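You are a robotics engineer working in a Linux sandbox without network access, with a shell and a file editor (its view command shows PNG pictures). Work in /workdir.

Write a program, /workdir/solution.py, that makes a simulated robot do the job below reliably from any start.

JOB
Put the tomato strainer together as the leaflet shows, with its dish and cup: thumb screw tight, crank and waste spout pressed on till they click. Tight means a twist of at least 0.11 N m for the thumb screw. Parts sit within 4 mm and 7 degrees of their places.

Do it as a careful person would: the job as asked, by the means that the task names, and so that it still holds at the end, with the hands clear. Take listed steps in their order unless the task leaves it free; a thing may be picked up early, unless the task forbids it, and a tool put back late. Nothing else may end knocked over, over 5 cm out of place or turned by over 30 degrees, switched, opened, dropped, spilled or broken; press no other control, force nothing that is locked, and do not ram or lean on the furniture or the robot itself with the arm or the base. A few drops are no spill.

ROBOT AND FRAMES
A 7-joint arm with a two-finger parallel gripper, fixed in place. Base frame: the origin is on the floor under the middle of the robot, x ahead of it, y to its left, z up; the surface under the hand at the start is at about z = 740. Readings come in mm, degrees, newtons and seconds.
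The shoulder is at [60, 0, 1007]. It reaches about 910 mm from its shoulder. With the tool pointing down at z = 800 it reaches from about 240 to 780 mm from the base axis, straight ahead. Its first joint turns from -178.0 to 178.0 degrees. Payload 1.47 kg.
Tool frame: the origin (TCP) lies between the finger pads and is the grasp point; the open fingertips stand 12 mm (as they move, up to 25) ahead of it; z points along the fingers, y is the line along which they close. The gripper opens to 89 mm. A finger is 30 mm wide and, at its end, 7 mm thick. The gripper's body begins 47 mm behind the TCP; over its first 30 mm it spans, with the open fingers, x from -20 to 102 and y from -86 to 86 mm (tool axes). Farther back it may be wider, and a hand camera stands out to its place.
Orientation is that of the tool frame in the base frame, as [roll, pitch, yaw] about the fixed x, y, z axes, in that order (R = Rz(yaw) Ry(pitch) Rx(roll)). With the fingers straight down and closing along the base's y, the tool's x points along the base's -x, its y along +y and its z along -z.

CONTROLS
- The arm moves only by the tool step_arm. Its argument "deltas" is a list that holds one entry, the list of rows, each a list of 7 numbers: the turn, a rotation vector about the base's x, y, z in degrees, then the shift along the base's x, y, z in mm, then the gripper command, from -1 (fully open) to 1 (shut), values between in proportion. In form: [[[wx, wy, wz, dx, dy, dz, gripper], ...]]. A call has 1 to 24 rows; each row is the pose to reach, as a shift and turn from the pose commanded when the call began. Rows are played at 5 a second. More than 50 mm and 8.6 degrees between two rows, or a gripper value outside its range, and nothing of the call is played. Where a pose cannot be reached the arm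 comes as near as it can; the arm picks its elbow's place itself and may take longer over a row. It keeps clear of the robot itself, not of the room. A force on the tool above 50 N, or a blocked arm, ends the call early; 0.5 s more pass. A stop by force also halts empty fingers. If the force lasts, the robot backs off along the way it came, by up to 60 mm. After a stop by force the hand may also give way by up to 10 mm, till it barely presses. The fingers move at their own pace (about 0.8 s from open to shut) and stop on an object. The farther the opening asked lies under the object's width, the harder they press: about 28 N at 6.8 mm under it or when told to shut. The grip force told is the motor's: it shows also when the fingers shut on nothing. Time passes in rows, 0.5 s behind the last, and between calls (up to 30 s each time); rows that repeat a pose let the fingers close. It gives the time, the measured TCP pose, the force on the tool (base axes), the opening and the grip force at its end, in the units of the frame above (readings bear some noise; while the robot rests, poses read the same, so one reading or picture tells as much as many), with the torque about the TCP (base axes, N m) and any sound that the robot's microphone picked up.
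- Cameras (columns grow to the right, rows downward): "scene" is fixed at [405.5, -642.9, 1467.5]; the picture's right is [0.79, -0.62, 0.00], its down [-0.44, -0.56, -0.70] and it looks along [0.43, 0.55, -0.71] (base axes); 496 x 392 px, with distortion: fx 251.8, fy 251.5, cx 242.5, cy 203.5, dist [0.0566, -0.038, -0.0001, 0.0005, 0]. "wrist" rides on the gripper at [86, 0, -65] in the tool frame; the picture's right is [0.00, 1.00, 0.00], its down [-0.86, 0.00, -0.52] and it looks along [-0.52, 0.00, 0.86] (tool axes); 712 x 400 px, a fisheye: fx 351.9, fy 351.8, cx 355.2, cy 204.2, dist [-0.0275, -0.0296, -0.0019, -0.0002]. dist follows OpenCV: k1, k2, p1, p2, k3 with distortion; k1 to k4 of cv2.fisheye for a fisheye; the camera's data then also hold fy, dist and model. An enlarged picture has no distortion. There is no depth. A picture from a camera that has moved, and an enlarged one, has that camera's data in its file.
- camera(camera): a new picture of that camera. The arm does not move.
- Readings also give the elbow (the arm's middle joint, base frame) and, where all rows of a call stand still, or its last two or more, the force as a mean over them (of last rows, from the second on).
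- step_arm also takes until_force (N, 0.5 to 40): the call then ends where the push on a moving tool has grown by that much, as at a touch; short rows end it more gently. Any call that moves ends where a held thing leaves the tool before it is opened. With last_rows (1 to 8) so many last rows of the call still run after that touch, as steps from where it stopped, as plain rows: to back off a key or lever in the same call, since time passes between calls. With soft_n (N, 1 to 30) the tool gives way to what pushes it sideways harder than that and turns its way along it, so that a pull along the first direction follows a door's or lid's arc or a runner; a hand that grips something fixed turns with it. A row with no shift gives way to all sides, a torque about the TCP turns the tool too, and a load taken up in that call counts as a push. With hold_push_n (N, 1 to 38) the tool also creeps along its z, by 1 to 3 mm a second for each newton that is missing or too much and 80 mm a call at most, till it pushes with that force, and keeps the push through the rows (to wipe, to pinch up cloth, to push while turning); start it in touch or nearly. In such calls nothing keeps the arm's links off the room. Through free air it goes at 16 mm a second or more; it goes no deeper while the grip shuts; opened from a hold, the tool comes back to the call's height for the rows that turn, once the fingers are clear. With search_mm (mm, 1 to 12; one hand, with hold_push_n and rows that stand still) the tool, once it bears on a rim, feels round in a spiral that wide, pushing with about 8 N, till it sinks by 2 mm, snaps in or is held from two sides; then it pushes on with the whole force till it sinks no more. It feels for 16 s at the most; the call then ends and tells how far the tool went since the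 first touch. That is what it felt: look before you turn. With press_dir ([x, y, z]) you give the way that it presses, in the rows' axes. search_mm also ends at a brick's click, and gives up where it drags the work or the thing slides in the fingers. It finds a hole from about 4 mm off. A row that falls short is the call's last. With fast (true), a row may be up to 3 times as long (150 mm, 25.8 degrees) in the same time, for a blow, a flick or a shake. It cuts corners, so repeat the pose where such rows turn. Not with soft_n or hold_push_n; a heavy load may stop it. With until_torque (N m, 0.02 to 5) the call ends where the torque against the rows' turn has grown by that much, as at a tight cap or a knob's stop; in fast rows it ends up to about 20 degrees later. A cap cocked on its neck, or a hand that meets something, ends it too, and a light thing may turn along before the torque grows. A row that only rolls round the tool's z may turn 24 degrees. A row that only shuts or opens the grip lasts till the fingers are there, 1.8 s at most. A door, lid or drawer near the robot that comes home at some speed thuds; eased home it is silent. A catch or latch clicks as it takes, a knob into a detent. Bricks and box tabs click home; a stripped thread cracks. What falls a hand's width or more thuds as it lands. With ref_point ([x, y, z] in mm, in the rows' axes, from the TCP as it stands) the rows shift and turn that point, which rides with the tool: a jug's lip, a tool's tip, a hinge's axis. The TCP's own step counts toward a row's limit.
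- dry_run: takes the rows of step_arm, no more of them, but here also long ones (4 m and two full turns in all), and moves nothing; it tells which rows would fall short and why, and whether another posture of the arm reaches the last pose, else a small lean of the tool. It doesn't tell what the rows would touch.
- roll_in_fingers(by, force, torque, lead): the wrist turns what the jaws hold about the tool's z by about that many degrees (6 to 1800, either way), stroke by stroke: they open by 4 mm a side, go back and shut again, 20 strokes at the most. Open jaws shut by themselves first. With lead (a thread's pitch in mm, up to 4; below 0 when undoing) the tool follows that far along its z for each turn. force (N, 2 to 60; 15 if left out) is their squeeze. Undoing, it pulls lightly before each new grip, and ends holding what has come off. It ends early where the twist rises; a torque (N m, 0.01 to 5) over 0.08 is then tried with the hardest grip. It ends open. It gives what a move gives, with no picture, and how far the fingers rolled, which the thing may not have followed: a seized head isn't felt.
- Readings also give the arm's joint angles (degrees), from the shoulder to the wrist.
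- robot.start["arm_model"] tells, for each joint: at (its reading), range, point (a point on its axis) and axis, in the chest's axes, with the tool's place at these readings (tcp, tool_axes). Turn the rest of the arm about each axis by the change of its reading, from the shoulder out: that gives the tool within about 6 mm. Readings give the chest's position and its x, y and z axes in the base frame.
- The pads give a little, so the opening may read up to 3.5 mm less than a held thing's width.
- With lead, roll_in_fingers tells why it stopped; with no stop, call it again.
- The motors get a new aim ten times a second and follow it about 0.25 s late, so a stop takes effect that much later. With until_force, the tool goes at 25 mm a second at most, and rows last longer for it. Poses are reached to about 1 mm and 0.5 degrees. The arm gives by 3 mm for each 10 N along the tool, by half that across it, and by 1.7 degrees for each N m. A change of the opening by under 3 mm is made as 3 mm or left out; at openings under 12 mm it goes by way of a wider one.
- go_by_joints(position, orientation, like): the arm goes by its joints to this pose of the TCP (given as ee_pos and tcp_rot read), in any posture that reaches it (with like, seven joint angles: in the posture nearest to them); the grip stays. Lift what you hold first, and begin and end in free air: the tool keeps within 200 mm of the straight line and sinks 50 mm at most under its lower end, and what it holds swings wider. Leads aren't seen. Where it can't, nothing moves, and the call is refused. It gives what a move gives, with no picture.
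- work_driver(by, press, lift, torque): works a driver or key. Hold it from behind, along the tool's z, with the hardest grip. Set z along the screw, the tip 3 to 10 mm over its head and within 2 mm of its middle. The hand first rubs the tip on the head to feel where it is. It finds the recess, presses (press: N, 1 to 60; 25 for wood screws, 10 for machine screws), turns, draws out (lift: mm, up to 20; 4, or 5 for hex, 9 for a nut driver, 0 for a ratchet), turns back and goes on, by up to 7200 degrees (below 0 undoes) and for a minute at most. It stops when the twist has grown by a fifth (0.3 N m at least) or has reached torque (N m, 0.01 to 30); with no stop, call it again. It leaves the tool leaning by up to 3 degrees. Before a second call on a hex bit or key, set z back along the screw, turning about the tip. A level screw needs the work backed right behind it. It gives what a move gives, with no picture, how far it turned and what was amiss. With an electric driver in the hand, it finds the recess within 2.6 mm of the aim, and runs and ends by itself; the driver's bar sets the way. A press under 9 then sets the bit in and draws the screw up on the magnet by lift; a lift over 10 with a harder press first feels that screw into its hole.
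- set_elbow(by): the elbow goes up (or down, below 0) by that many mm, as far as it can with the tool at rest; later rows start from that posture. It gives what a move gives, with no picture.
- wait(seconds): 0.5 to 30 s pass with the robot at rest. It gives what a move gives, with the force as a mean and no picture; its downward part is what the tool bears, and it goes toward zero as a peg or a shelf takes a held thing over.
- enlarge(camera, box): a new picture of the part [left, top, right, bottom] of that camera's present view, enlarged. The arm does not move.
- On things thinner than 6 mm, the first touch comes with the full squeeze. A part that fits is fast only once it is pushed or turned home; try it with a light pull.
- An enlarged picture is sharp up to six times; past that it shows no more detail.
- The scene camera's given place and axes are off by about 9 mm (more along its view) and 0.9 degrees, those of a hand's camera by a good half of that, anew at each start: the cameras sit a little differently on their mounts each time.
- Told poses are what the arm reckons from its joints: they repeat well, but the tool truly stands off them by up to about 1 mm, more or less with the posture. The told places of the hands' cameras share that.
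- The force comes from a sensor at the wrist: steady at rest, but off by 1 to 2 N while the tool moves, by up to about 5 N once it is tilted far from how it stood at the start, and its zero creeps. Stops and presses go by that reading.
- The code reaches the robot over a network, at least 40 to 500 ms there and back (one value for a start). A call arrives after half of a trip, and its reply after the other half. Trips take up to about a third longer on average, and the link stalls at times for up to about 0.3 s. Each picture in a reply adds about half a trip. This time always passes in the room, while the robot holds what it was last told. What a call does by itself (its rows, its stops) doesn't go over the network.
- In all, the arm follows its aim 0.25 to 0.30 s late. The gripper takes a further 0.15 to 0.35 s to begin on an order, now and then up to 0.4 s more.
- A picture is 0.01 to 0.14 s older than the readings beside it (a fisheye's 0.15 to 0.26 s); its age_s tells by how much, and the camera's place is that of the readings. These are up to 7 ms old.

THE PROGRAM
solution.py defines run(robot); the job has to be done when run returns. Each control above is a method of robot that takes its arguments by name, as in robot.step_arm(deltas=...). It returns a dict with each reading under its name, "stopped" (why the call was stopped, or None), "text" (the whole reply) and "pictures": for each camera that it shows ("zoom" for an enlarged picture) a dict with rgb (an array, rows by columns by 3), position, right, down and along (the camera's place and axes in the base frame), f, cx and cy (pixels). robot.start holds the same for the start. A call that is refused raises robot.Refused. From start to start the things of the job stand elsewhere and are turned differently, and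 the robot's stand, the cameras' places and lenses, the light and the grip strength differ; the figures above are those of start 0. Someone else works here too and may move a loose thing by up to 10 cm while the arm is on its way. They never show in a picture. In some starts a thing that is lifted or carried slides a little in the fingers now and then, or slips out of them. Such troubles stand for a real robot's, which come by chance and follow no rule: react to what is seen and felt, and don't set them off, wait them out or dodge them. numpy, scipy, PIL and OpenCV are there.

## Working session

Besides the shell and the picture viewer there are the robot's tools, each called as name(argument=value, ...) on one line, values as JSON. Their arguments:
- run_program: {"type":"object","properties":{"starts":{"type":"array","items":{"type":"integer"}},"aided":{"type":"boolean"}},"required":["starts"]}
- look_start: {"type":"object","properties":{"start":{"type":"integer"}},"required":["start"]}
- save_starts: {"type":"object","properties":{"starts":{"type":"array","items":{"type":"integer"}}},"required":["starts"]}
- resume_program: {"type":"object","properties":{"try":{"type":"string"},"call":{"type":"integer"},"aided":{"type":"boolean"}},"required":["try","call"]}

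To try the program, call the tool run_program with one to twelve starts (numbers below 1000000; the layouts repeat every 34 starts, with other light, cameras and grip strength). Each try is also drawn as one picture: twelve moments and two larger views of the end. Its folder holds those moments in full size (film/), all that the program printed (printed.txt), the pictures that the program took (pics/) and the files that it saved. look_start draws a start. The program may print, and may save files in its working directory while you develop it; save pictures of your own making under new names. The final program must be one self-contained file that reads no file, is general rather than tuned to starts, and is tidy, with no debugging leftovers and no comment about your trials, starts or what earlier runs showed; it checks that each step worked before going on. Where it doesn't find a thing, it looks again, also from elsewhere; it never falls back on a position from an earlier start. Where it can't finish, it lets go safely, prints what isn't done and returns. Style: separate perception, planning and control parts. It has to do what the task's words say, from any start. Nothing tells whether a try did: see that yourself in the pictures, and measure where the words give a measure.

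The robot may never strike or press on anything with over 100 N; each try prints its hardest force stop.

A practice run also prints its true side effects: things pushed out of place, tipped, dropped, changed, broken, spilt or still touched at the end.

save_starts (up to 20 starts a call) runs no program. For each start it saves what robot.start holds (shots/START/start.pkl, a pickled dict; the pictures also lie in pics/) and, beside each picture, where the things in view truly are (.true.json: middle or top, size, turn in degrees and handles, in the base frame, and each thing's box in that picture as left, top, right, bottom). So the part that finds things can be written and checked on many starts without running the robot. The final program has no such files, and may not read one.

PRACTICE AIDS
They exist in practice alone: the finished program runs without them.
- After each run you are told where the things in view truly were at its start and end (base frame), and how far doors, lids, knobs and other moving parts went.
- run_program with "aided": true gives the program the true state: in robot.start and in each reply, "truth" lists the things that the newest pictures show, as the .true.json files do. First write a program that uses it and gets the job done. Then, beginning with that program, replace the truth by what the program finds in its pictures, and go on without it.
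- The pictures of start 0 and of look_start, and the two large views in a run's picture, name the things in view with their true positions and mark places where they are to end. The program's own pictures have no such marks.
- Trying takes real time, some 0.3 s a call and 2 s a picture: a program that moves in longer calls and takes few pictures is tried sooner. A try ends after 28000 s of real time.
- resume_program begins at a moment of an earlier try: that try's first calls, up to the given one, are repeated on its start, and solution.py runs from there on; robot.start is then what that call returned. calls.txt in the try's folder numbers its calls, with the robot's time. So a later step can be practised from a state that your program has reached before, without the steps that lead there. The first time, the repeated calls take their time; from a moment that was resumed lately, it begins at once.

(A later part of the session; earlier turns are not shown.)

run_program(starts=[0,1,2,3,4,5,6,7,8,9], aided=true)

```text
start 0: the program ran to its end; ended at 28 s after 20 calls; force stops 0; side effects: none; picture: runs/009_start0/film.png
truly, at the start (base frame, mm): pulp dish middle [632.0, -317.0, 761.0], turned -166.0 degrees; skins cup middle [684.0, -179.0, 766.0], turned 142.0 degrees; strainer auger middle [466.0, 24.0, 787.0], turned -84.0 degrees; strainer screen middle [488.0, -188.0, 786.0], turned -84.0 degrees; shaft bushing middle [451.0, 181.0, 786.0], turned -84.0 degrees; strainer hopper middle [690.0, 402.0, 784.0], turned 4.0 degrees; strainer plunger middle [647.0, 278.0, 804.0], turned 173.0 degrees; thumb screw middle [529.0, 583.0, 752.0], turned -28.0 degrees; strainer crank middle [482.0, 343.0, 751.0], turned -173.0 degrees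; waste spout middle [500.0, -313.0, 786.0], turned -111.0 degrees; drying rest middle [476.0, -72.0, 763.0], turned -84.0 degrees
truly, at the end (base frame, mm): pulp dish middle [632.0, -317.0, 761.0], turned -166.0 degrees; skins cup middle [684.0, -179.0, 766.0], turned 142.0 degrees; strainer auger middle [466.0, 24.0, 787.0], turned -84.0 degrees; strainer screen middle [488.0, -188.0, 786.0], turned -84.0 degrees; shaft bushing middle [451.0, 181.0, 786.0], turned -84.0 degrees; strainer hopper middle [690.0, 402.0, 784.0], turned 4.0 degrees; strainer plunger middle [647.0, 278.0, 804.0], turned 173.0 degrees; thumb screw middle [529.0, 583.0, 752.0], turned -28.0 degrees; strainer crank middle [482.0, 343.0, 751.0], turned -173.0 degrees; waste spout middle [500.0, -313.0, 786.0], turned -111.0 degrees; drying rest middle [476.0, -72.0, 763.0], turned -84.0 degrees; tomato strainer leaflet middle [879.0, -259.0, 873.0], turned -103.0 degrees
[ 539.91627762 -242.93215826 1100.17920651] [539.8, -243.2, 1099.9] [180.0, -30.9, -9.8]
4.2 [540.1, -243.1, 1100.1] [-179.9, -30.9, -9.8]
5.4 [540.1, -243.1, 1100.0] [-179.9, -30.9, -9.8]
6.7 [540.1, -243.1, 1100.0] [-179.9, -30.9, -9.8]
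7.9 [540.1, -243.1, 1100.0] [-179.9, -30.9, -9.8]
dict_keys(['stopped', 'text', 'taken', 'truth', 'pictures']) [-30.0, -9.8, -0.1, 116.9, 14.8, 44.5, -28.2]
[ 559.29792159  100.         1100.17920651] [559.1, 100.0, 1100.4] [179.8, -31.1, -0.5]
13.1 [559.0, 100.4, 1100.5] [179.9, -31.1, -0.5]
14.3 [559.0, 100.4, 1100.5] [179.9, -31.1, -0.5]
15.5 [559.0, 100.4, 1100.5] [179.9, -31.1, -0.5]
16.7 [559.0, 100.4, 1100.5] [179.9, -31.1, -0.5]

start 1: the program ran to its end; ended at 18 s after 12 calls; force stops 0; side effects: none; picture: runs/009_start1/film.png
truly, at the start (base frame, mm): pulp dish middle [576.0, -297.0, 761.0], turned 93.0 degrees; skins cup middle [706.0, -237.0, 766.0], turned 78.0 degrees; strainer auger middle [468.0, 41.0, 787.0], turned -91.0 degrees; strainer screen middle [464.0, -172.0, 786.0], turned -91.0 degrees; shaft bushing middle [470.0, 199.0, 786.0], turned -91.0 degrees; strainer hopper middle [847.0, 288.0, 784.0], turned -150.0 degrees; strainer plunger middle [650.0, 327.0, 804.0], turned -28.0 degrees; thumb screw middle [530.0, 590.0, 752.0], turned 23.0 degrees; strainer crank middle [487.0, 284.0, 751.0], turned -175.0 degrees; waste spout middle [462.0, -297.0, 786.0], turned -117.0 degrees; drying rest middle [466.0, -55.0, 763.0], turned -91.0 degrees
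truly, at the end (base frame, mm): pulp dish middle [576.0, -297.0, 761.0], turned 93.0 degrees; skins cup middle [706.0, -237.0, 766.0], turned 78.0 degrees; strainer auger middle [468.0, 41.0, 787.0], turned -91.0 degrees; strainer screen middle [464.0, -172.0, 786.0], turned -91.0 degrees; shaft bushing middle [470.0, 199.0, 786.0], turned -91.0 degrees; strainer hopper middle [847.0, 288.0, 784.0], turned -150.0 degrees; strainer plunger middle [650.0, 327.0, 804.0], turned -28.0 degrees; thumb screw middle [530.0, 590.0, 752.0], turned 23.0 degrees; strainer crank middle [487.0, 284.0, 751.0], turned -175.0 degrees; waste spout middle [462.0, -297.0, 786.0], turned -117.0 degrees; drying rest middle [466.0, -55.0, 763.0], turned -91.0 degrees; tomato strainer leaflet middle [915.0, -279.0, 873.0], turned -81.0 degrees
dict_keys(['stopped', 'text', 'taken', 'truth', 'pictures']) [-33.8, -9.8, 3.5, 116.9, 15.7, 44.7, -28.8]

start 2: the program ran to its end; ended at 20 s after 12 calls; force stops 0; side effects: none; picture: runs/009_start2/film.png
truly, at the start (base frame, mm): pulp dish middle [599.0, -318.0, 761.0], turned 87.0 degrees; skins cup middle [457.0, -328.0, 766.0], turned -38.0 degrees; strainer auger middle [475.0, 138.0, 787.0], turned -92.0 degrees; strainer screen middle [466.0, -75.0, 786.0], turned -92.0 degrees; shaft bushing middle [481.0, 296.0, 786.0], turned -92.0 degrees; strainer hopper middle [739.0, 200.0, 784.0], turned 38.0 degrees; strainer plunger middle [754.0, 434.0, 804.0], turned -58.0 degrees; thumb screw middle [687.0, 327.0, 752.0], turned -67.0 degrees; strainer crank middle [555.0, 432.0, 751.0], turned 179.0 degrees; waste spout middle [461.0, -200.0, 786.0], turned -119.0 degrees; drying rest middle [471.0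, 42.0, 763.0], turned -92.0 degrees
truly, at the end (base frame, mm): pulp dish middle [599.0, -318.0, 761.0], turned 87.0 degrees; skins cup middle [457.0, -328.0, 766.0], turned -38.0 degrees; strainer auger middle [475.0, 138.0, 787.0], turned -92.0 degrees; strainer screen middle [466.0, -75.0, 786.0], turned -92.0 degrees; shaft bushing middle [481.0, 296.0, 786.0], turned -92.0 degrees; strainer hopper middle [739.0, 200.0, 784.0], turned 38.0 degrees; strainer plunger middle [754.0, 434.0, 804.0], turned -58.0 degrees; thumb screw middle [687.0, 327.0, 752.0], turned -67.0 degrees; strainer crank middle [555.0, 432.0, 751.0], turned 179.0 degrees; waste spout middle [461.0, -200.0, 786.0], turned -119.0 degrees; tomato strainer leaflet middle [910.0, -143.0, 873.0], turned -96.0 degrees; drying rest middle [471.0, 42.0, 763.0], turned -92.0 degrees
dict_keys(['stopped', 'text', 'taken', 'truth', 'pictures']) [-26.3, -10.0, -3.4, 117.2, 13.5, 44.2, -27.0]

start 3: the program ran to its end; ended at 18 s after 12 calls; force stops 0; side effects: none; picture: runs/009_start3/film.png
truly, at the start (base frame, mm): pulp dish middle [537.0, -316.0, 761.0], turned -171.0 degrees; skins cup middle [656.0, 27.0, 766.0], turned -140.0 degrees; strainer auger middle [362.0, 73.0, 787.0], turned -91.0 degrees; strainer screen middle [359.0, -140.0, 786.0], turned -91.0 degrees; shaft bushing middle [364.0, 231.0, 786.0], turned -91.0 degrees; strainer hopper middle [715.0, 408.0, 784.0], turned -155.0 degrees; strainer plunger middle [574.0, 368.0, 804.0], turned -11.0 degrees; thumb screw middle [534.0, 543.0, 752.0], turned -147.0 degrees; strainer crank middle [478.0, 346.0, 751.0], turned -165.0 degrees; waste spout middle [357.0, -265.0, 786.0], turned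 -117.0 degrees
truly, at the end (base frame, mm): pulp dish middle [537.0, -316.0, 761.0], turned -171.0 degrees; skins cup middle [656.0, 27.0, 766.0], turned -140.0 degrees; strainer auger middle [362.0, 73.0, 787.0], turned -91.0 degrees; strainer screen middle [359.0, -140.0, 786.0], turned -91.0 degrees; shaft bushing middle [364.0, 231.0, 786.0], turned -91.0 degrees; strainer hopper middle [715.0, 408.0, 784.0], turned -155.0 degrees; strainer plunger middle [574.0, 368.0, 804.0], turned -11.0 degrees; thumb screw middle [534.0, 543.0, 752.0], turned -147.0 degrees; strainer crank middle [478.0, 346.0, 751.0], turned -165.0 degrees; waste spout middle [357.0, -265.0, 786.0], turned -117.0 degrees; tomato strainer leaflet middle [862.0, -71.0, 873.0], turned -83.0 degrees; drying rest middle [360.0, -23.0, 763.0], turned -91.0 degrees
dict_keys(['stopped', 'text', 'taken', 'truth', 'pictures']) [-30.0, -9.8, -0.1, 117.0, 14.8, 44.5, -28.3]

start 4: the program ran to its end; ended at 18 s after 12 calls; force stops 0; side effects: none; picture: runs/009_start4/film.png
truly, at the start (base frame, mm): pulp dish middle [590.0, -169.0, 761.0], turned 41.0 degrees; skins cup middle [770.0, 188.0, 766.0], turned -144.0 degrees; strainer auger middle [453.0, 62.0, 787.0], turned -89.0 degrees; strainer screen middle [458.0, -152.0, 786.0], turned -89.0 degrees; shaft bushing middle [450.0, 220.0, 786.0], turned -89.0 degrees; strainer hopper middle [752.0, 476.0, 784.0], turned -121.0 degrees; strainer plunger middle [451.0, 639.0, 804.0], turned -140.0 degrees; thumb screw middle [583.0, 385.0, 752.0], turned 13.0 degrees; strainer crank middle [463.0, 337.0, 751.0], turned 166.0 degrees; waste spout middle [461.0, -277.0, 786.0], turned -115.0 degrees; drying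 rest middle [456.0, -34.0, 763.0], turned -89.0 degrees
truly, at the end (base frame, mm): pulp dish middle [590.0, -169.0, 761.0], turned 41.0 degrees; skins cup middle [770.0, 188.0, 766.0], turned -144.0 degrees; strainer auger middle [453.0, 62.0, 787.0], turned -89.0 degrees; strainer screen middle [458.0, -152.0, 786.0], turned -89.0 degrees; shaft bushing middle [450.0, 220.0, 786.0], turned -89.0 degrees; strainer hopper middle [752.0, 476.0, 784.0], turned -121.0 degrees; strainer plunger middle [451.0, 639.0, 804.0], turned -140.0 degrees; thumb screw middle [583.0, 385.0, 752.0], turned 13.0 degrees; strainer crank middle [463.0, 337.0, 751.0], turned 166.0 degrees; waste spout middle [461.0, -277.0, 786.0], turned -115.0 degrees; tomato strainer leaflet middle [880.0, -187.0, 873.0], turned -75.0 degrees; drying rest middle [456.0, -34.0, 763.0], turned -89.0 degrees
dict_keys(['stopped', 'text', 'taken', 'truth', 'pictures']) [-30.6, -9.9, 0.6, 117.2, 14.7, 44.2, -27.9]

start 5: the program ran to its end; ended at 24 s after 12 calls; force stops 0; side effects: none; picture: runs/009_start5/film.png
truly, at the start (base frame, mm): pulp dish middle [709.0, -252.0, 761.0], turned -30.0 degrees; skins cup middle [624.0, -59.0, 766.0], turned 152.0 degrees; strainer auger middle [477.0, 160.0, 787.0], turned -91.0 degrees; strainer screen middle [473.0, -54.0, 786.0], turned -91.0 degrees; shaft bushing middle [480.0, 318.0, 786.0], turned -91.0 degrees; strainer hopper middle [761.0, 419.0, 784.0], turned 100.0 degrees; strainer plunger middle [516.0, 456.0, 804.0], turned 168.0 degrees; thumb screw middle [628.0, 539.0, 752.0], turned 173.0 degrees; strainer crank middle [424.0, 422.0, 751.0], turned 161.0 degrees; waste spout middle [470.0, -179.0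, 786.0], turned -118.0 degrees; drying rest middle [475.0, 64.0, 763.0], turned -91.0 degrees
truly, at the end (base frame, mm): pulp dish middle [709.0, -252.0, 761.0], turned -30.0 degrees; skins cup middle [624.0, -59.0, 766.0], turned 152.0 degrees; strainer auger middle [477.0, 160.0, 787.0], turned -91.0 degrees; strainer screen middle [473.0, -54.0, 786.0], turned -91.0 degrees; shaft bushing middle [480.0, 318.0, 786.0], turned -91.0 degrees; strainer hopper middle [761.0, 419.0, 784.0], turned 100.0 degrees; strainer plunger middle [516.0, 456.0, 804.0], turned 168.0 degrees; thumb screw middle [628.0, 539.0, 752.0], turned 173.0 degrees; strainer crank middle [424.0, 422.0, 751.0], turned 161.0 degrees; waste spout middle [470.0, -179.0, 786.0], turned -118.0 degrees; tomato strainer leaflet middle [922.0, -101.0, 873.0], turned -93.0 degrees; drying rest middle [475.0, 64.0, 763.0], turned -91.0 degrees
dict_keys(['stopped', 'text', 'taken', 'truth', 'pictures']) [-30.1, -9.9, 0.2, 117.1, 14.5, 44.3, -27.7]

start 6: the program ran to its end; ended at 20 s after 12 calls; force stops 0; side effects: none; picture: runs/009_start6/film.png
truly, at the start (base frame, mm): pulp dish middle [575.0, -250.0, 761.0], turned -116.0 degrees; skins cup middle [597.0, -386.0, 766.0], turned 85.0 degrees; strainer auger middle [425.0, 5.0, 787.0], turned -87.0 degrees; strainer screen middle [435.0, -208.0, 786.0], turned -87.0 degrees; shaft bushing middle [418.0, 163.0, 786.0], turned -87.0 degrees; strainer hopper middle [720.0, 319.0, 784.0], turned 116.0 degrees; strainer plunger middle [459.0, 578.0, 804.0], turned 50.0 degrees; thumb screw middle [531.0, 188.0, 752.0], turned 20.0 degrees; strainer crank middle [561.0, 295.0, 751.0], turned 173.0 degrees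; waste spout middle [441.0, -333.0, 786.0], turned -114.0 degrees; peg block middle [450.0, 422.0, 752.0], turned -90.0 degrees
truly, at the end (base frame, mm): pulp dish middle [575.0, -250.0, 761.0], turned -116.0 degrees; skins cup middle [597.0, -386.0, 766.0], turned 85.0 degrees; strainer auger middle [425.0, 5.0, 787.0], turned -87.0 degrees; strainer screen middle [435.0, -208.0, 786.0], turned -87.0 degrees; shaft bushing middle [418.0, 163.0, 786.0], turned -87.0 degrees; strainer hopper middle [720.0, 319.0, 784.0], turned 116.0 degrees; strainer plunger middle [459.0, 578.0, 804.0], turned 50.0 degrees; thumb screw middle [531.0, 188.0, 752.0], turned 20.0 degrees; strainer crank middle [561.0, 295.0, 751.0], turned 173.0 degrees; waste spout middle [441.0, -333.0, 786.0], turned -114.0 degrees; drying rest middle [430.0, -91.0, 763.0], turned -87.0 degrees; tomato strainer leaflet middle [918.0, -207.0, 873.0], turned -83.0 degrees
dict_keys(['stopped', 'text', 'taken', 'truth', 'pictures']) [-27.9, -9.9, -1.8, 117.1, 13.8, 44.1, -27.2]

start 7: the program ran to its end; ended at 20 s after 12 calls; force stops 0; side effects: none; picture: runs/009_start7/film.png
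truly, at the start (base frame, mm): pulp dish middle [647.0, -261.0, 761.0], turned -136.0 degrees; skins cup middle [527.0, -444.0, 766.0], turned 66.0 degrees; strainer auger middle [480.0, -1.0, 787.0], turned -89.0 degrees; strainer screen middle [483.0, -214.0, 786.0], turned -89.0 degrees; shaft bushing middle [478.0, 157.0, 786.0], turned -90.0 degrees; strainer hopper middle [764.0, 126.0, 784.0], turned 18.0 degrees; strainer plunger middle [666.0, 270.0, 804.0], turned -69.0 degrees; thumb screw middle [646.0, 412.0, 752.0], turned -148.0 degrees; strainer crank middle [489.0, 292.0, 751.0], turned 161.0 degrees; waste spout middle [484.0, -339.0, 786.0], turned -116.0 degrees; peg block middle [500.0, 422.0, 752.0], turned -90.0 degrees; drying rest middle [481.0, -97.0, 763.0], turned -89.0 degrees
truly, at the end (base frame, mm): pulp dish middle [647.0, -261.0, 761.0], turned -136.0 degrees; skins cup middle [527.0, -444.0, 766.0], turned 66.0 degrees; strainer auger middle [480.0, -1.0, 787.0], turned -89.0 degrees; strainer screen middle [483.0, -214.0, 786.0], turned -89.0 degrees; shaft bushing middle [478.0, 157.0, 786.0], turned -90.0 degrees; strainer hopper middle [764.0, 126.0, 784.0], turned 18.0 degrees; strainer plunger middle [666.0, 270.0, 804.0], turned -69.0 degrees; thumb screw middle [646.0, 412.0, 752.0], turned -148.0 degrees; strainer crank middle [489.0, 292.0, 751.0], turned 161.0 degrees; waste spout middle [484.0, -339.0, 786.0], turned -116.0 degrees; drying rest middle [481.0, -97.0, 763.0], turned -89.0 degrees
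dict_keys(['stopped', 'text', 'taken', 'truth', 'pictures']) [-29.5, -10.0, -0.4, 117.2, 14.2, 44.1, -27.5]

start 8: the program ran to its end; ended at 18 s after 12 calls; force stops 0; side effects: none; picture: runs/009_start8/film.png
truly, at the start (base frame, mm): pulp dish middle [654.0, -94.0, 761.0], turned 39.0 degrees; skins cup middle [727.0, 122.0, 766.0], turned -71.0 degrees; strainer auger middle [484.0, 165.0, 787.0], turned -88.0 degrees; strainer screen middle [491.0, -48.0, 786.0], turned -88.0 degrees; shaft bushing middle [479.0, 323.0, 786.0], turned -88.0 degrees; strainer hopper middle [762.0, 413.0, 784.0], turned 93.0 degrees; strainer plunger middle [642.0, 470.0, 804.0], turned 180.0 degrees; thumb screw middle [562.0, 648.0, 752.0], turned 144.0 degrees; strainer crank middle [466.0, 425.0, 751.0], turned 170.0 degrees; waste spout middle [496.0, -173.0, 786.0], turned -114.0 degrees
truly, at the end (base frame, mm): pulp dish middle [654.0, -94.0, 761.0], turned 39.0 degrees; skins cup middle [727.0, 122.0, 766.0], turned -71.0 degrees; strainer auger middle [484.0, 165.0, 787.0], turned -88.0 degrees; strainer screen middle [491.0, -48.0, 786.0], turned -88.0 degrees; shaft bushing middle [479.0, 323.0, 786.0], turned -88.0 degrees; strainer hopper middle [762.0, 413.0, 784.0], turned 93.0 degrees; strainer plunger middle [642.0, 470.0, 804.0], turned 180.0 degrees; thumb screw middle [562.0, 648.0, 752.0], turned 144.0 degrees; strainer crank middle [466.0, 425.0, 751.0], turned 170.0 degrees; waste spout middle [496.0, -173.0, 786.0], turned -114.0 degrees; tomato strainer leaflet middle [907.0, -103.0, 873.0], turned -99.0 degrees; drying rest middle [487.0, 69.0, 763.0], turned -88.0 degrees
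dict_keys(['stopped', 'text', 'taken', 'truth', 'pictures']) [-29.0, -10.0, -0.8, 117.2, 14.4, 44.1, -27.9]

start 9: the program ran to its end; ended at 20 s after 12 calls; force stops 0; side effects: none; picture: runs/009_start9/film.png
truly, at the start (base frame, mm): pulp dish middle [570.0, -246.0, 761.0], turned -171.0 degrees; skins cup middle [566.0, -94.0, 766.0], turned 97.0 degrees; strainer auger middle [387.0, 48.0, 787.0], turned -94.0 degrees; strainer screen middle [371.0, -165.0, 786.0], turned -94.0 degrees; shaft bushing middle [399.0, 205.0, 786.0], turned -95.0 degrees; strainer hopper middle [673.0, 246.0, 784.0], turned 113.0 degrees; strainer plunger middle [525.0, 551.0, 804.0], turned -85.0 degrees; thumb screw middle [551.0, 451.0, 752.0], turned -69.0 degrees; strainer crank middle [508.0, 359.0, 751.0], turned 149.0 degrees; waste spout middle [362.0, -290.0, 786.0], turned -121.0 degrees; drying rest middle [380.0, -48.0, 763.0], turned -94.0 degrees
truly, at the end (base frame, mm): pulp dish middle [570.0, -246.0, 761.0], turned -171.0 degrees; skins cup middle [566.0, -94.0, 766.0], turned 97.0 degrees; strainer auger middle [387.0, 48.0, 787.0], turned -94.0 degrees; strainer screen middle [371.0, -165.0, 786.0], turned -94.0 degrees; shaft bushing middle [399.0, 205.0, 786.0], turned -95.0 degrees; strainer hopper middle [673.0, 246.0, 784.0], turned 113.0 degrees; strainer plunger middle [525.0, 551.0, 804.0], turned -85.0 degrees; thumb screw middle [551.0, 451.0, 752.0], turned -69.0 degrees; strainer crank middle [508.0, 359.0, 751.0], turned 149.0 degrees; waste spout middle [362.0, -290.0, 786.0], turned -121.0 degrees; tomato strainer leaflet middle [802.0, -240.0, 873.0], turned -89.0 degrees; drying rest middle [380.0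, -48.0, 763.0], turned -94.0 degrees
dict_keys(['stopped', 'text', 'taken', 'truth', 'pictures']) [-27.7, -10.0, -2.1, 117.3, 13.9, 43.9, -27.2]
```

```bash
cd /workdir; ls; wc -l src/*.py; ls tmp runs
```

```text
__pycache__
build.sh
pics
runs
shots
solution.py
src
start0
tmp
   94 src/00_head.py
  197 src/10_shapes.py
   50 src/15_parts.py
   96 src/17_arm.py
  173 src/20_view.py
  610 total
runs:
002_start0
003_start0
004_start0
005_start0
006_start0
007_start0
008_start0
009_start0
009_start1
009_start2
009_start3
009_start4
009_start5
009_start6
009_start7
009_start8
009_start9

tmp:
a.py
cal0.pkl
cal0.py
cal1.pkl
dev.py
kin.py
lib0.py
lib1.py
m.png
mont.py
rect.py
s.png
shapefit.py
w.png
x1.py
```

```bash
cd /workdir; cat src/00_head.py src/10_shapes.py src/15_parts.py
```

```text
"""Puts the tomato strainer together as its leaflet shows.

Order of work: dish, cup, auger, screen, thumb screw, bushing, crank, spout,
hopper, plunger.  Lengths are in mm, angles in degrees, poses are 4x4 matrices
in the robot's base frame.

Parts of this file: geometry, models, perception, planning, control, the job.
"""
import cv2
import numpy as np
from scipy.ndimage import gaussian_filter1d
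from scipy.spatial.transform import Rotation


# =============================================================================
# Geometry
# =============================================================================

X, Y, Z = np.eye(3)


def unit(v):
    v = np.asarray(v, float)
    return v / np.maximum(np.linalg.norm(v, axis=-1, keepdims=True), 1e-12)


def norm(v):
    return float(np.linalg.norm(v))


def rot(vector):
    """Rotation matrix of a rotation vector in degrees."""
    return Rotation.from_rotvec(np.array(vector, float), degrees=True).as_matrix()


def rotvec(matrix):
    return Rotation.from_matrix(matrix).as_rotvec(degrees=True)


def pose(position=(0, 0, 0), axes=None):
    T = np.eye(4)
    T[:3, 3] = position
    if axes is not None:
        T[:3, :3] = axes
    return T


def inverse(T):
    return pose(-T[:3, :3].T @ T[:3, 3], T[:3, :3].T)


def apply(T, points):
    return np.asarray(points, float) @ T[:3, :3].T + T[:3, 3]


def shifted(T, shift):
    return pose(T[:3, 3] + shift, T[:3, :3])


def turned(T, vector, about):
    """T turned by a rotation vector about the given point."""
    R = rot(vector)
    return pose(np.asarray(about) - R @ about, R) @ T


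def axes_from(z, x):
    """Axes with the given z, and with x as near as can be to the given one."""
    z = unit(z)
    y = unit(np.cross(z, x))
    return np.column_stack([np.cross(y, z), y, z])


def bearing(degrees):
    """Level unit vector with that heading."""
    return rot(Z * degrees)[:, 0]


def heading(v):
    return float(np.degrees(np.arctan2(v[1], v[0])))


def angle_between(a, b):
    return float(np.degrees(np.arccos(np.clip(unit(a) @ unit(b), -1, 1))))


def shortest_turn(a, b):
    """Rotation vector that takes direction a to direction b."""
    return unit(np.cross(a, b)) * angle_between(a, b)


def wrapped(degrees):
    return (degrees + 180) % 360 - 180


# =============================================================================
# Models: solids, the parts, the stand
# =============================================================================

class Lathe:
    """Solid of revolution about its z; profile is a closed list of (r, z)."""

    def __init__(self, colour, profile, place=None, smooth=()):
        self.colour = colour
        self.profile = np.array(profile, float)
        self.place = pose() if place is None else place
        self.faces = [(a, b) for a, b in zip(self.profile, np.roll(self.profile, -1, 0))
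                      if a[0] > 0 or b[0] > 0]
        self.creases = [p for i, p in enumerate(self.profile) if p[0] > 0 and i not in smooth]

    @staticmethod
    def ring(r, z, count):
        a = np.arange(count) * 2 * np.pi / count
        return np.column_stack([r * np.cos(a), r * np.sin(a), np.full(count, z)])

    def edges(self, eye, spacing):
        """Points and tangents of the creases, and of the outline seen from the eye."""
        points, tangents = [], []
        for r, z in self.creases:
            ring = self.ring(r, z, max(10, int(2 * np.pi * r / spacing)))
            points.append(ring)
            tangents.append(np.cross(Z, ring))
        for (r0, z0), (r1, z1) in self.faces:
            if z1 - z0 < 1:
                continue
            cosine = (r0 + (r1 - r0) / (z1 - z0) * (eye[2] - z0)) / max(np.hypot(*eye[:2]), 1e-6)
            if abs(cosine) >= 1:
                continue
            for side in (-1, 1):
                out = bearing(heading(eye) + side * np.degrees(np.arccos(cosine)))
                line = sample_line(r0 * out + z0 * Z, r1 * out + z1 * Z, spacing / 2)
                points.append(line[0])
                tangents.append(line[1])
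        return np.vstack(points), np.vstack(tangents)

    def hides(self, points, rays):
        hidden = np.zeros(len(points), bool)
        p, d = points[:, :2], rays[:, :2]
        with np.errstate(divide='ignore', invalid='ignore'):
            for (r0, z0), (r1, z1) in self.faces:
                if z0 == z1:
                    s = (z0 - points[:, 2]) / rays[:, 2]
                    r = np.linalg.norm(p + d * s[:, None], axis=1)
                    hidden |= (s > 0) & (r > min(r0, r1)) & (r < max(r0, r1))
                    continue
                slope = (r1 - r0) / (z1 - z0)
                r, dr = r0 + slope * (points[:, 2] - z0), slope * rays[:, 2]
                a, b, c = (d * d).sum(1) - dr * dr, (p * d).sum(1) - r * dr, (p * p).sum(1) - r * r
                root = np.sqrt(b * b - a * c)
                for s in ((-b - root) / a, (-b + root) / a):
                    z = points[:, 2] + s * rays[:, 2]
                    hidden |= (s > 0) & (z > min(z0, z1)) & (z < max(z0, z1))
        return hidden

    def lumps(self):
        """Point sets whose convex hulls make up the solid's outer form."""
        return [np.vstack([self.ring(*a, 20), self.ring(*b, 20)]) for a, b in self.faces if b[1] > a[1]]

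    def distance(self, points):
        """Distance of points from the surface, below zero inside."""
        flat = np.column_stack([np.hypot(points[:, 0], points[:, 1]), points[:, 2]])
        nearest = np.full(len(points), np.inf)
        inside = np.zeros(len(points), bool)
        for a, b in self.faces:
            t = np.clip((flat - a) @ (b - a) / ((b - a) @ (b - a)), 0, 1)
            nearest = np.minimum(nearest, np.linalg.norm(flat - a - t[:, None] * (b - a), axis=1))
            if a[1] != b[1]:
                t = (flat[:, 1] - a[1]) / (b[1] - a[1])
                inside ^= (t >= 0) & (t < 1) & (flat[:, 0] < a[0] + t * (b[0] - a[0]))
        return np.where(inside, -nearest, nearest)


class Block:
    """Box between two corners, with its upright edges rounded; with a wall, an open tray."""

    def __init__(self, colour, low, high, place=None, corner=0.0, wall=0.0):
        self.colour, self.corner, self.wall = colour, corner, wall
        low, high = np.array(low, float), np.array(high, float)
        self.half = (high - low) / 2
        self.place = (pose() if place is None else place) @ pose((low + high) / 2)

    def loop(self, z, inset=0.0):
        radius = max(self.corner - inset, 0.0)
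        arc = (0, 30, 60, 90) if radius else (0,)
        reach = self.half * (1, 1, 0) - (radius + inset) * (X + Y)
        return np.array([reach * np.sign(bearing(q + 45)) + radius * bearing(q + a) + z * Z
                         for q in (0, 90, 180, 270) for a in arc])

    def edges(self, eye, spacing):
        loops = [self.loop(self.half[2]), self.loop(-self.half[2])]
        lines = [] if self.corner else list(zip(*loops))
        if self.wall:
            loops.append(self.loop(self.half[2], self.wall))
        for loop in loops:
            lines += zip(loop, np.roll(loop, -1, 0))
        points, tangents = zip(*(sample_line(a, b, spacing) for a, b in lines))
        return np.vstack(points), np.vstack(tangents)

    def hides(self, points, rays):
        half = self.half - 0.3 * self.corner * (X + Y)
        with np.errstate(divide='ignore', invalid='ignore'):
            a, b = (-half - points) / rays, (half - points) / rays
            enter, leave = np.minimum(a, b).max(1), np.maximum(a, b).min(1)
            hidden = leave > np.maximum(enter, 0)
            if self.wall:
                hidden &= (points + rays * np.maximum(enter, 0)[:, None])[:, 2] < half[2] - 1
        return hidden

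    def lumps(self):
        return [np.vstack([self.loop(self.half[2]), self.loop(-self.half[2])])]

    def distance(self, points):
        q = np.abs(points[:, :2]) - self.half[:2] + self.corner
        side = np.linalg.norm(np.maximum(q, 0), axis=1) + np.minimum(q.max(1), 0) - self.corner
        q = np.column_stack([side, np.abs(points[:, 2]) - self.half[2]])
        outer = np.linalg.norm(np.maximum(q, 0), axis=1) + np.minimum(q.max(1), 0)
        if not self.wall:
            return outer
        return np.maximum(outer, np.minimum(-side - self.wall, points[:, 2] + self.half[2] - self.wall))


class Coil:
    """Round bead wound about z; stations lists (z, outer radius) for each half turn."""

    def __init__(self, colour, stations, bead):
        self.colour, self.bead, self.place = colour, bead, pose()
        stations = np.array(stations, float)
        steps = np.arange(len(stations))
        t = np.arange(0, steps[-1] + 1e-6, 1 / 18)
        r = np.interp(t, steps, stations[:, 1]) - bead
        self.path = np.column_stack([r * np.cos(np.pi * t), -r * np.sin(np.pi * t),
                                     np.interp(t, steps, stations[:, 0])])

    def edges(self, eye, spacing):
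        tangents = np.gradient(self.path, axis=0)
        out = self.bead * unit(np.cross(tangents, eye - self.path))
        return np.vstack([self.path + out, self.path - out]), np.vstack([tangents, tangents])

    def hides(self, points, rays):
        along = rays @ self.path.T - (points * rays).sum(1)[:, None]
        square = (points ** 2).sum(1)[:, None] + (self.path ** 2).sum(1) - 2 * points @ self.path.T
        return ((along > 0) & (square - along ** 2 < (0.9 * self.bead) ** 2)).any(1)

    def lumps(self):
        ball = self.bead * np.vstack([np.eye(3), -np.eye(3)])
        return [(self.path[i:i + 7:3, None] + ball).reshape(-1, 3) for i in range(0, len(self.path) - 1, 6)]

    def distance(self, points):
        return np.linalg.norm(points[:, None] - self.path[::3], axis=2).min(1) - self.bead


def sample_line(a, b, spacing):
    count = max(1, int(norm(b - a) / spacing))
    t = (np.arange(count)[:, None] + 0.5) / count
    return a + t * (b - a), np.tile(b - a, (count, 1))


class Shape:
    """A thing made of solids."""

    def __init__(self, *solids):
        self.solids = solids
        self.lumps = [(s.colour, apply(s.place, lump)) for s in solids for lump in s.lumps()]
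        self.points = np.vstack([lump for _, lump in self.lumps])
        self.centre = (self.points.min(0) + self.points.max(0)) / 2
        self.radius = float(np.linalg.norm(self.points - self.centre, axis=1).max())

    def edges(self, T, eye, spacing):
        """Points and tangents, in the base frame, of the edges that the eye sees."""
        points, tangents = [], []
        for solid in self.solids:
            place = T @ solid.place
            p, t = solid.edges(apply(inverse(place), eye), spacing)
            points.append(apply(place, p))
            tangents.append(unit(t) @ place[:3, :3].T)
        points, tangents = np.vstack(points), np.vstack(tangents)
        seen = ~self.hides(T, points, eye)
        return points[seen], tangents[seen]

    def hides(self, T, points, eye):
        """Which of the points the thing, at T, hides from the eye."""
        rays = unit(eye - points)
        hidden = np.zeros(len(points), bool)
        for solid in self.solids:
            place = T @ solid.place
            hidden |= solid.hides(apply(inverse(place), points + 0.8 * rays), rays @ place[:3, :3])
        return hidden

    def distance(self, T, points):
        return np.min([s.distance(apply(inverse(T @ s.place), points)) for s in self.solids], axis=0)


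def rod(colour, *outline, **more):
    """Solid lathe from its outer (r, z) points, by rising z."""
    return Lathe(colour, [*outline, (0, outline[-1][1]), (0, outline[0][1])], **more)


# The stand's frame lies on the table under the throat; its x points to the spout.
AXIS_HEIGHT = 104.8
BARREL = pose((0, 0, AXIS_HEIGHT), axes_from(X, -Z))
BOARD_TOP, THROAT_TOP, BOSS_TOP = 12.0, 154.8, 144.8
REAR_X, BOSS_X, MOUTH_X = -40.0, 63.0, 75.0

STAND = Shape(
    Block('wood', (-59.8, -69.9, 0), (257.8, 69.9, BOARD_TOP), corner=2),
    Lathe('grey', [(26.9, -37.5), (26.9, 46), (31.4, 50), (31.4, MOUTH_X), (27.1, MOUTH_X), (25.4, 72.5), (25.4, 50),
                   (21.9, 50), (19.9, 47.6), (19.9, -30), (10.3, -30), (10.3, -38), (11.8, REAR_X), (22.8, REAR_X)], BARREL),
    Lathe('grey', [(24, 114), (24, THROAT_TOP), (20.4, THROAT_TOP), (18.4, 152.5), (18.4, 114)], smooth=(0, 4)),
    Lathe('grey', [(8, 132), (8, BOSS_TOP), (4.6, BOSS_TOP), (3.1, 143.1), (3.1, 132)], pose((BOSS_X, 0, 0)), smooth=(0, 4)),
    rod('grey', (40, BOARD_TOP), (40, 18.8)),
    Block('grey', (-18, -13, 15), (18, 13, 82), corner=3),
    *(rod('grey', (4.4, BOARD_TOP), (4.4, 13.5), place=pose((x, y, 0)), smooth=(0,))
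      for x in (-48, 246) for y in (-58, 58)))

SHAPES = {
    'dish': Shape(Block('white', (-44.9, -53.9, 0), (44.9, 53.9, 42), corner=10.5, wall=3.8)),
    'cup': Shape(Lathe('yellow', [(25, 0), (28, 52), (24.9, 52), (22, 3), (0, 3), (0, 0)])),
    'auger': Shape(rod('grey', (3, 0), (4.9, 2), (4.9, 42)),
                   rod('white', (19, 42), (19, 45.6), (11, 45.6), (11, 147), (4.1, 226.8), smooth=(2, 3)),
                   Coil('white', [(50.9, 19), (62.8, 19), (74.7, 19), (86.6, 19), (98.5, 19), (110.5, 19),
                                  (121.9, 18.1), (130, 16.4), (138, 16.4), (146, 16.4), (154.1, 15.5),
                                  (162.1, 14.6), (170.2, 13.6), (178.2, 12.7), (186.3, 11.7), (194.3, 10.8),
                                  (202.3, 9.8), (210.3, 8.9), (218.4, 8)], 2.95)),
    'screen': Shape(Lathe('grey', [(22.9, 0), (24.9, 2), (24.9, 9), (22.8, 9), (22.8, 17), (24.9, 17), (24.9, 29),
                                   (21.6, 29), (13, 96), (13, 108), (11.4, 110), (9, 110), (17.6, 0)])),
    'screw': Shape(rod('grey', (1.2, 0), (2.2, 1.5), (2.2, 19.7)),
                   rod('black', (4.9, 19.7), (4.9, 24), (12, 24), (12, 36.5), (10.5, 38))),
    'bushing': Shape(Lathe('blue', [(8.3, 0), (9.8, 1.8), (9.8, 9), (16, 9), (16, 21), (5.4, 21), (5.4, 2), (7, 0)])),
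    'crank': Shape(Lathe('grey', [(11, 0), (11, 25), (0, 25), (0, 18), (5.4, 18), (5.4, 1.8), (7.3, 0)], smooth=(3, 4)),
                   Block('grey', (9, -6.2, 18.5), (73.5, 6.2, 24.5)),
                   rod('orange', (7.8, 25), (11, 32), (11, 66), (6.9, 72), place=pose((68, 0, 0)), smooth=(1, 2))),
    'spout': Shape(Lathe('orange', [(18, 0), (18, 50), (9, 50), (9, 12), (13.4, 12), (13.4, 2.2), (15.1, 0)])),
    'hopper': Shape(Lathe('white', [(18, 0), (18, 15), (24, 15), (24, 26.6), (58.4, 68.7), (58.4, 88), (53.7, 88),
                                    (53.7, 69), (20.3, 29), (14.6, 26), (14.6, 0)], smooth=(7, 8, 9))),
    'plunger': Shape(rod('orange', (13.5, 0), (13.5, 29), (19.5, 29), (19.5, 34.2), (11, 40.2), (11, 111.5),
                         (15.9, 119), (15.9, 123.5), (10.8, 128.5), smooth=(1, 4, 5))),
    'block': Shape(Block('wood', (-56, -30, 0), (56, 30, 24)),
                   Lathe('wood', [(3.6, 23), (3.6, 24), (3.5, 24), (3.5, 23)], pose((-37, 0, 0)), smooth=(0, 1, 3)),
                   Lathe('wood', [(14.4, 23), (14.4, 24), (14.3, 24), (14.3, 23)], pose((31, 0, 0)), smooth=(0, 1, 3))),
}
```

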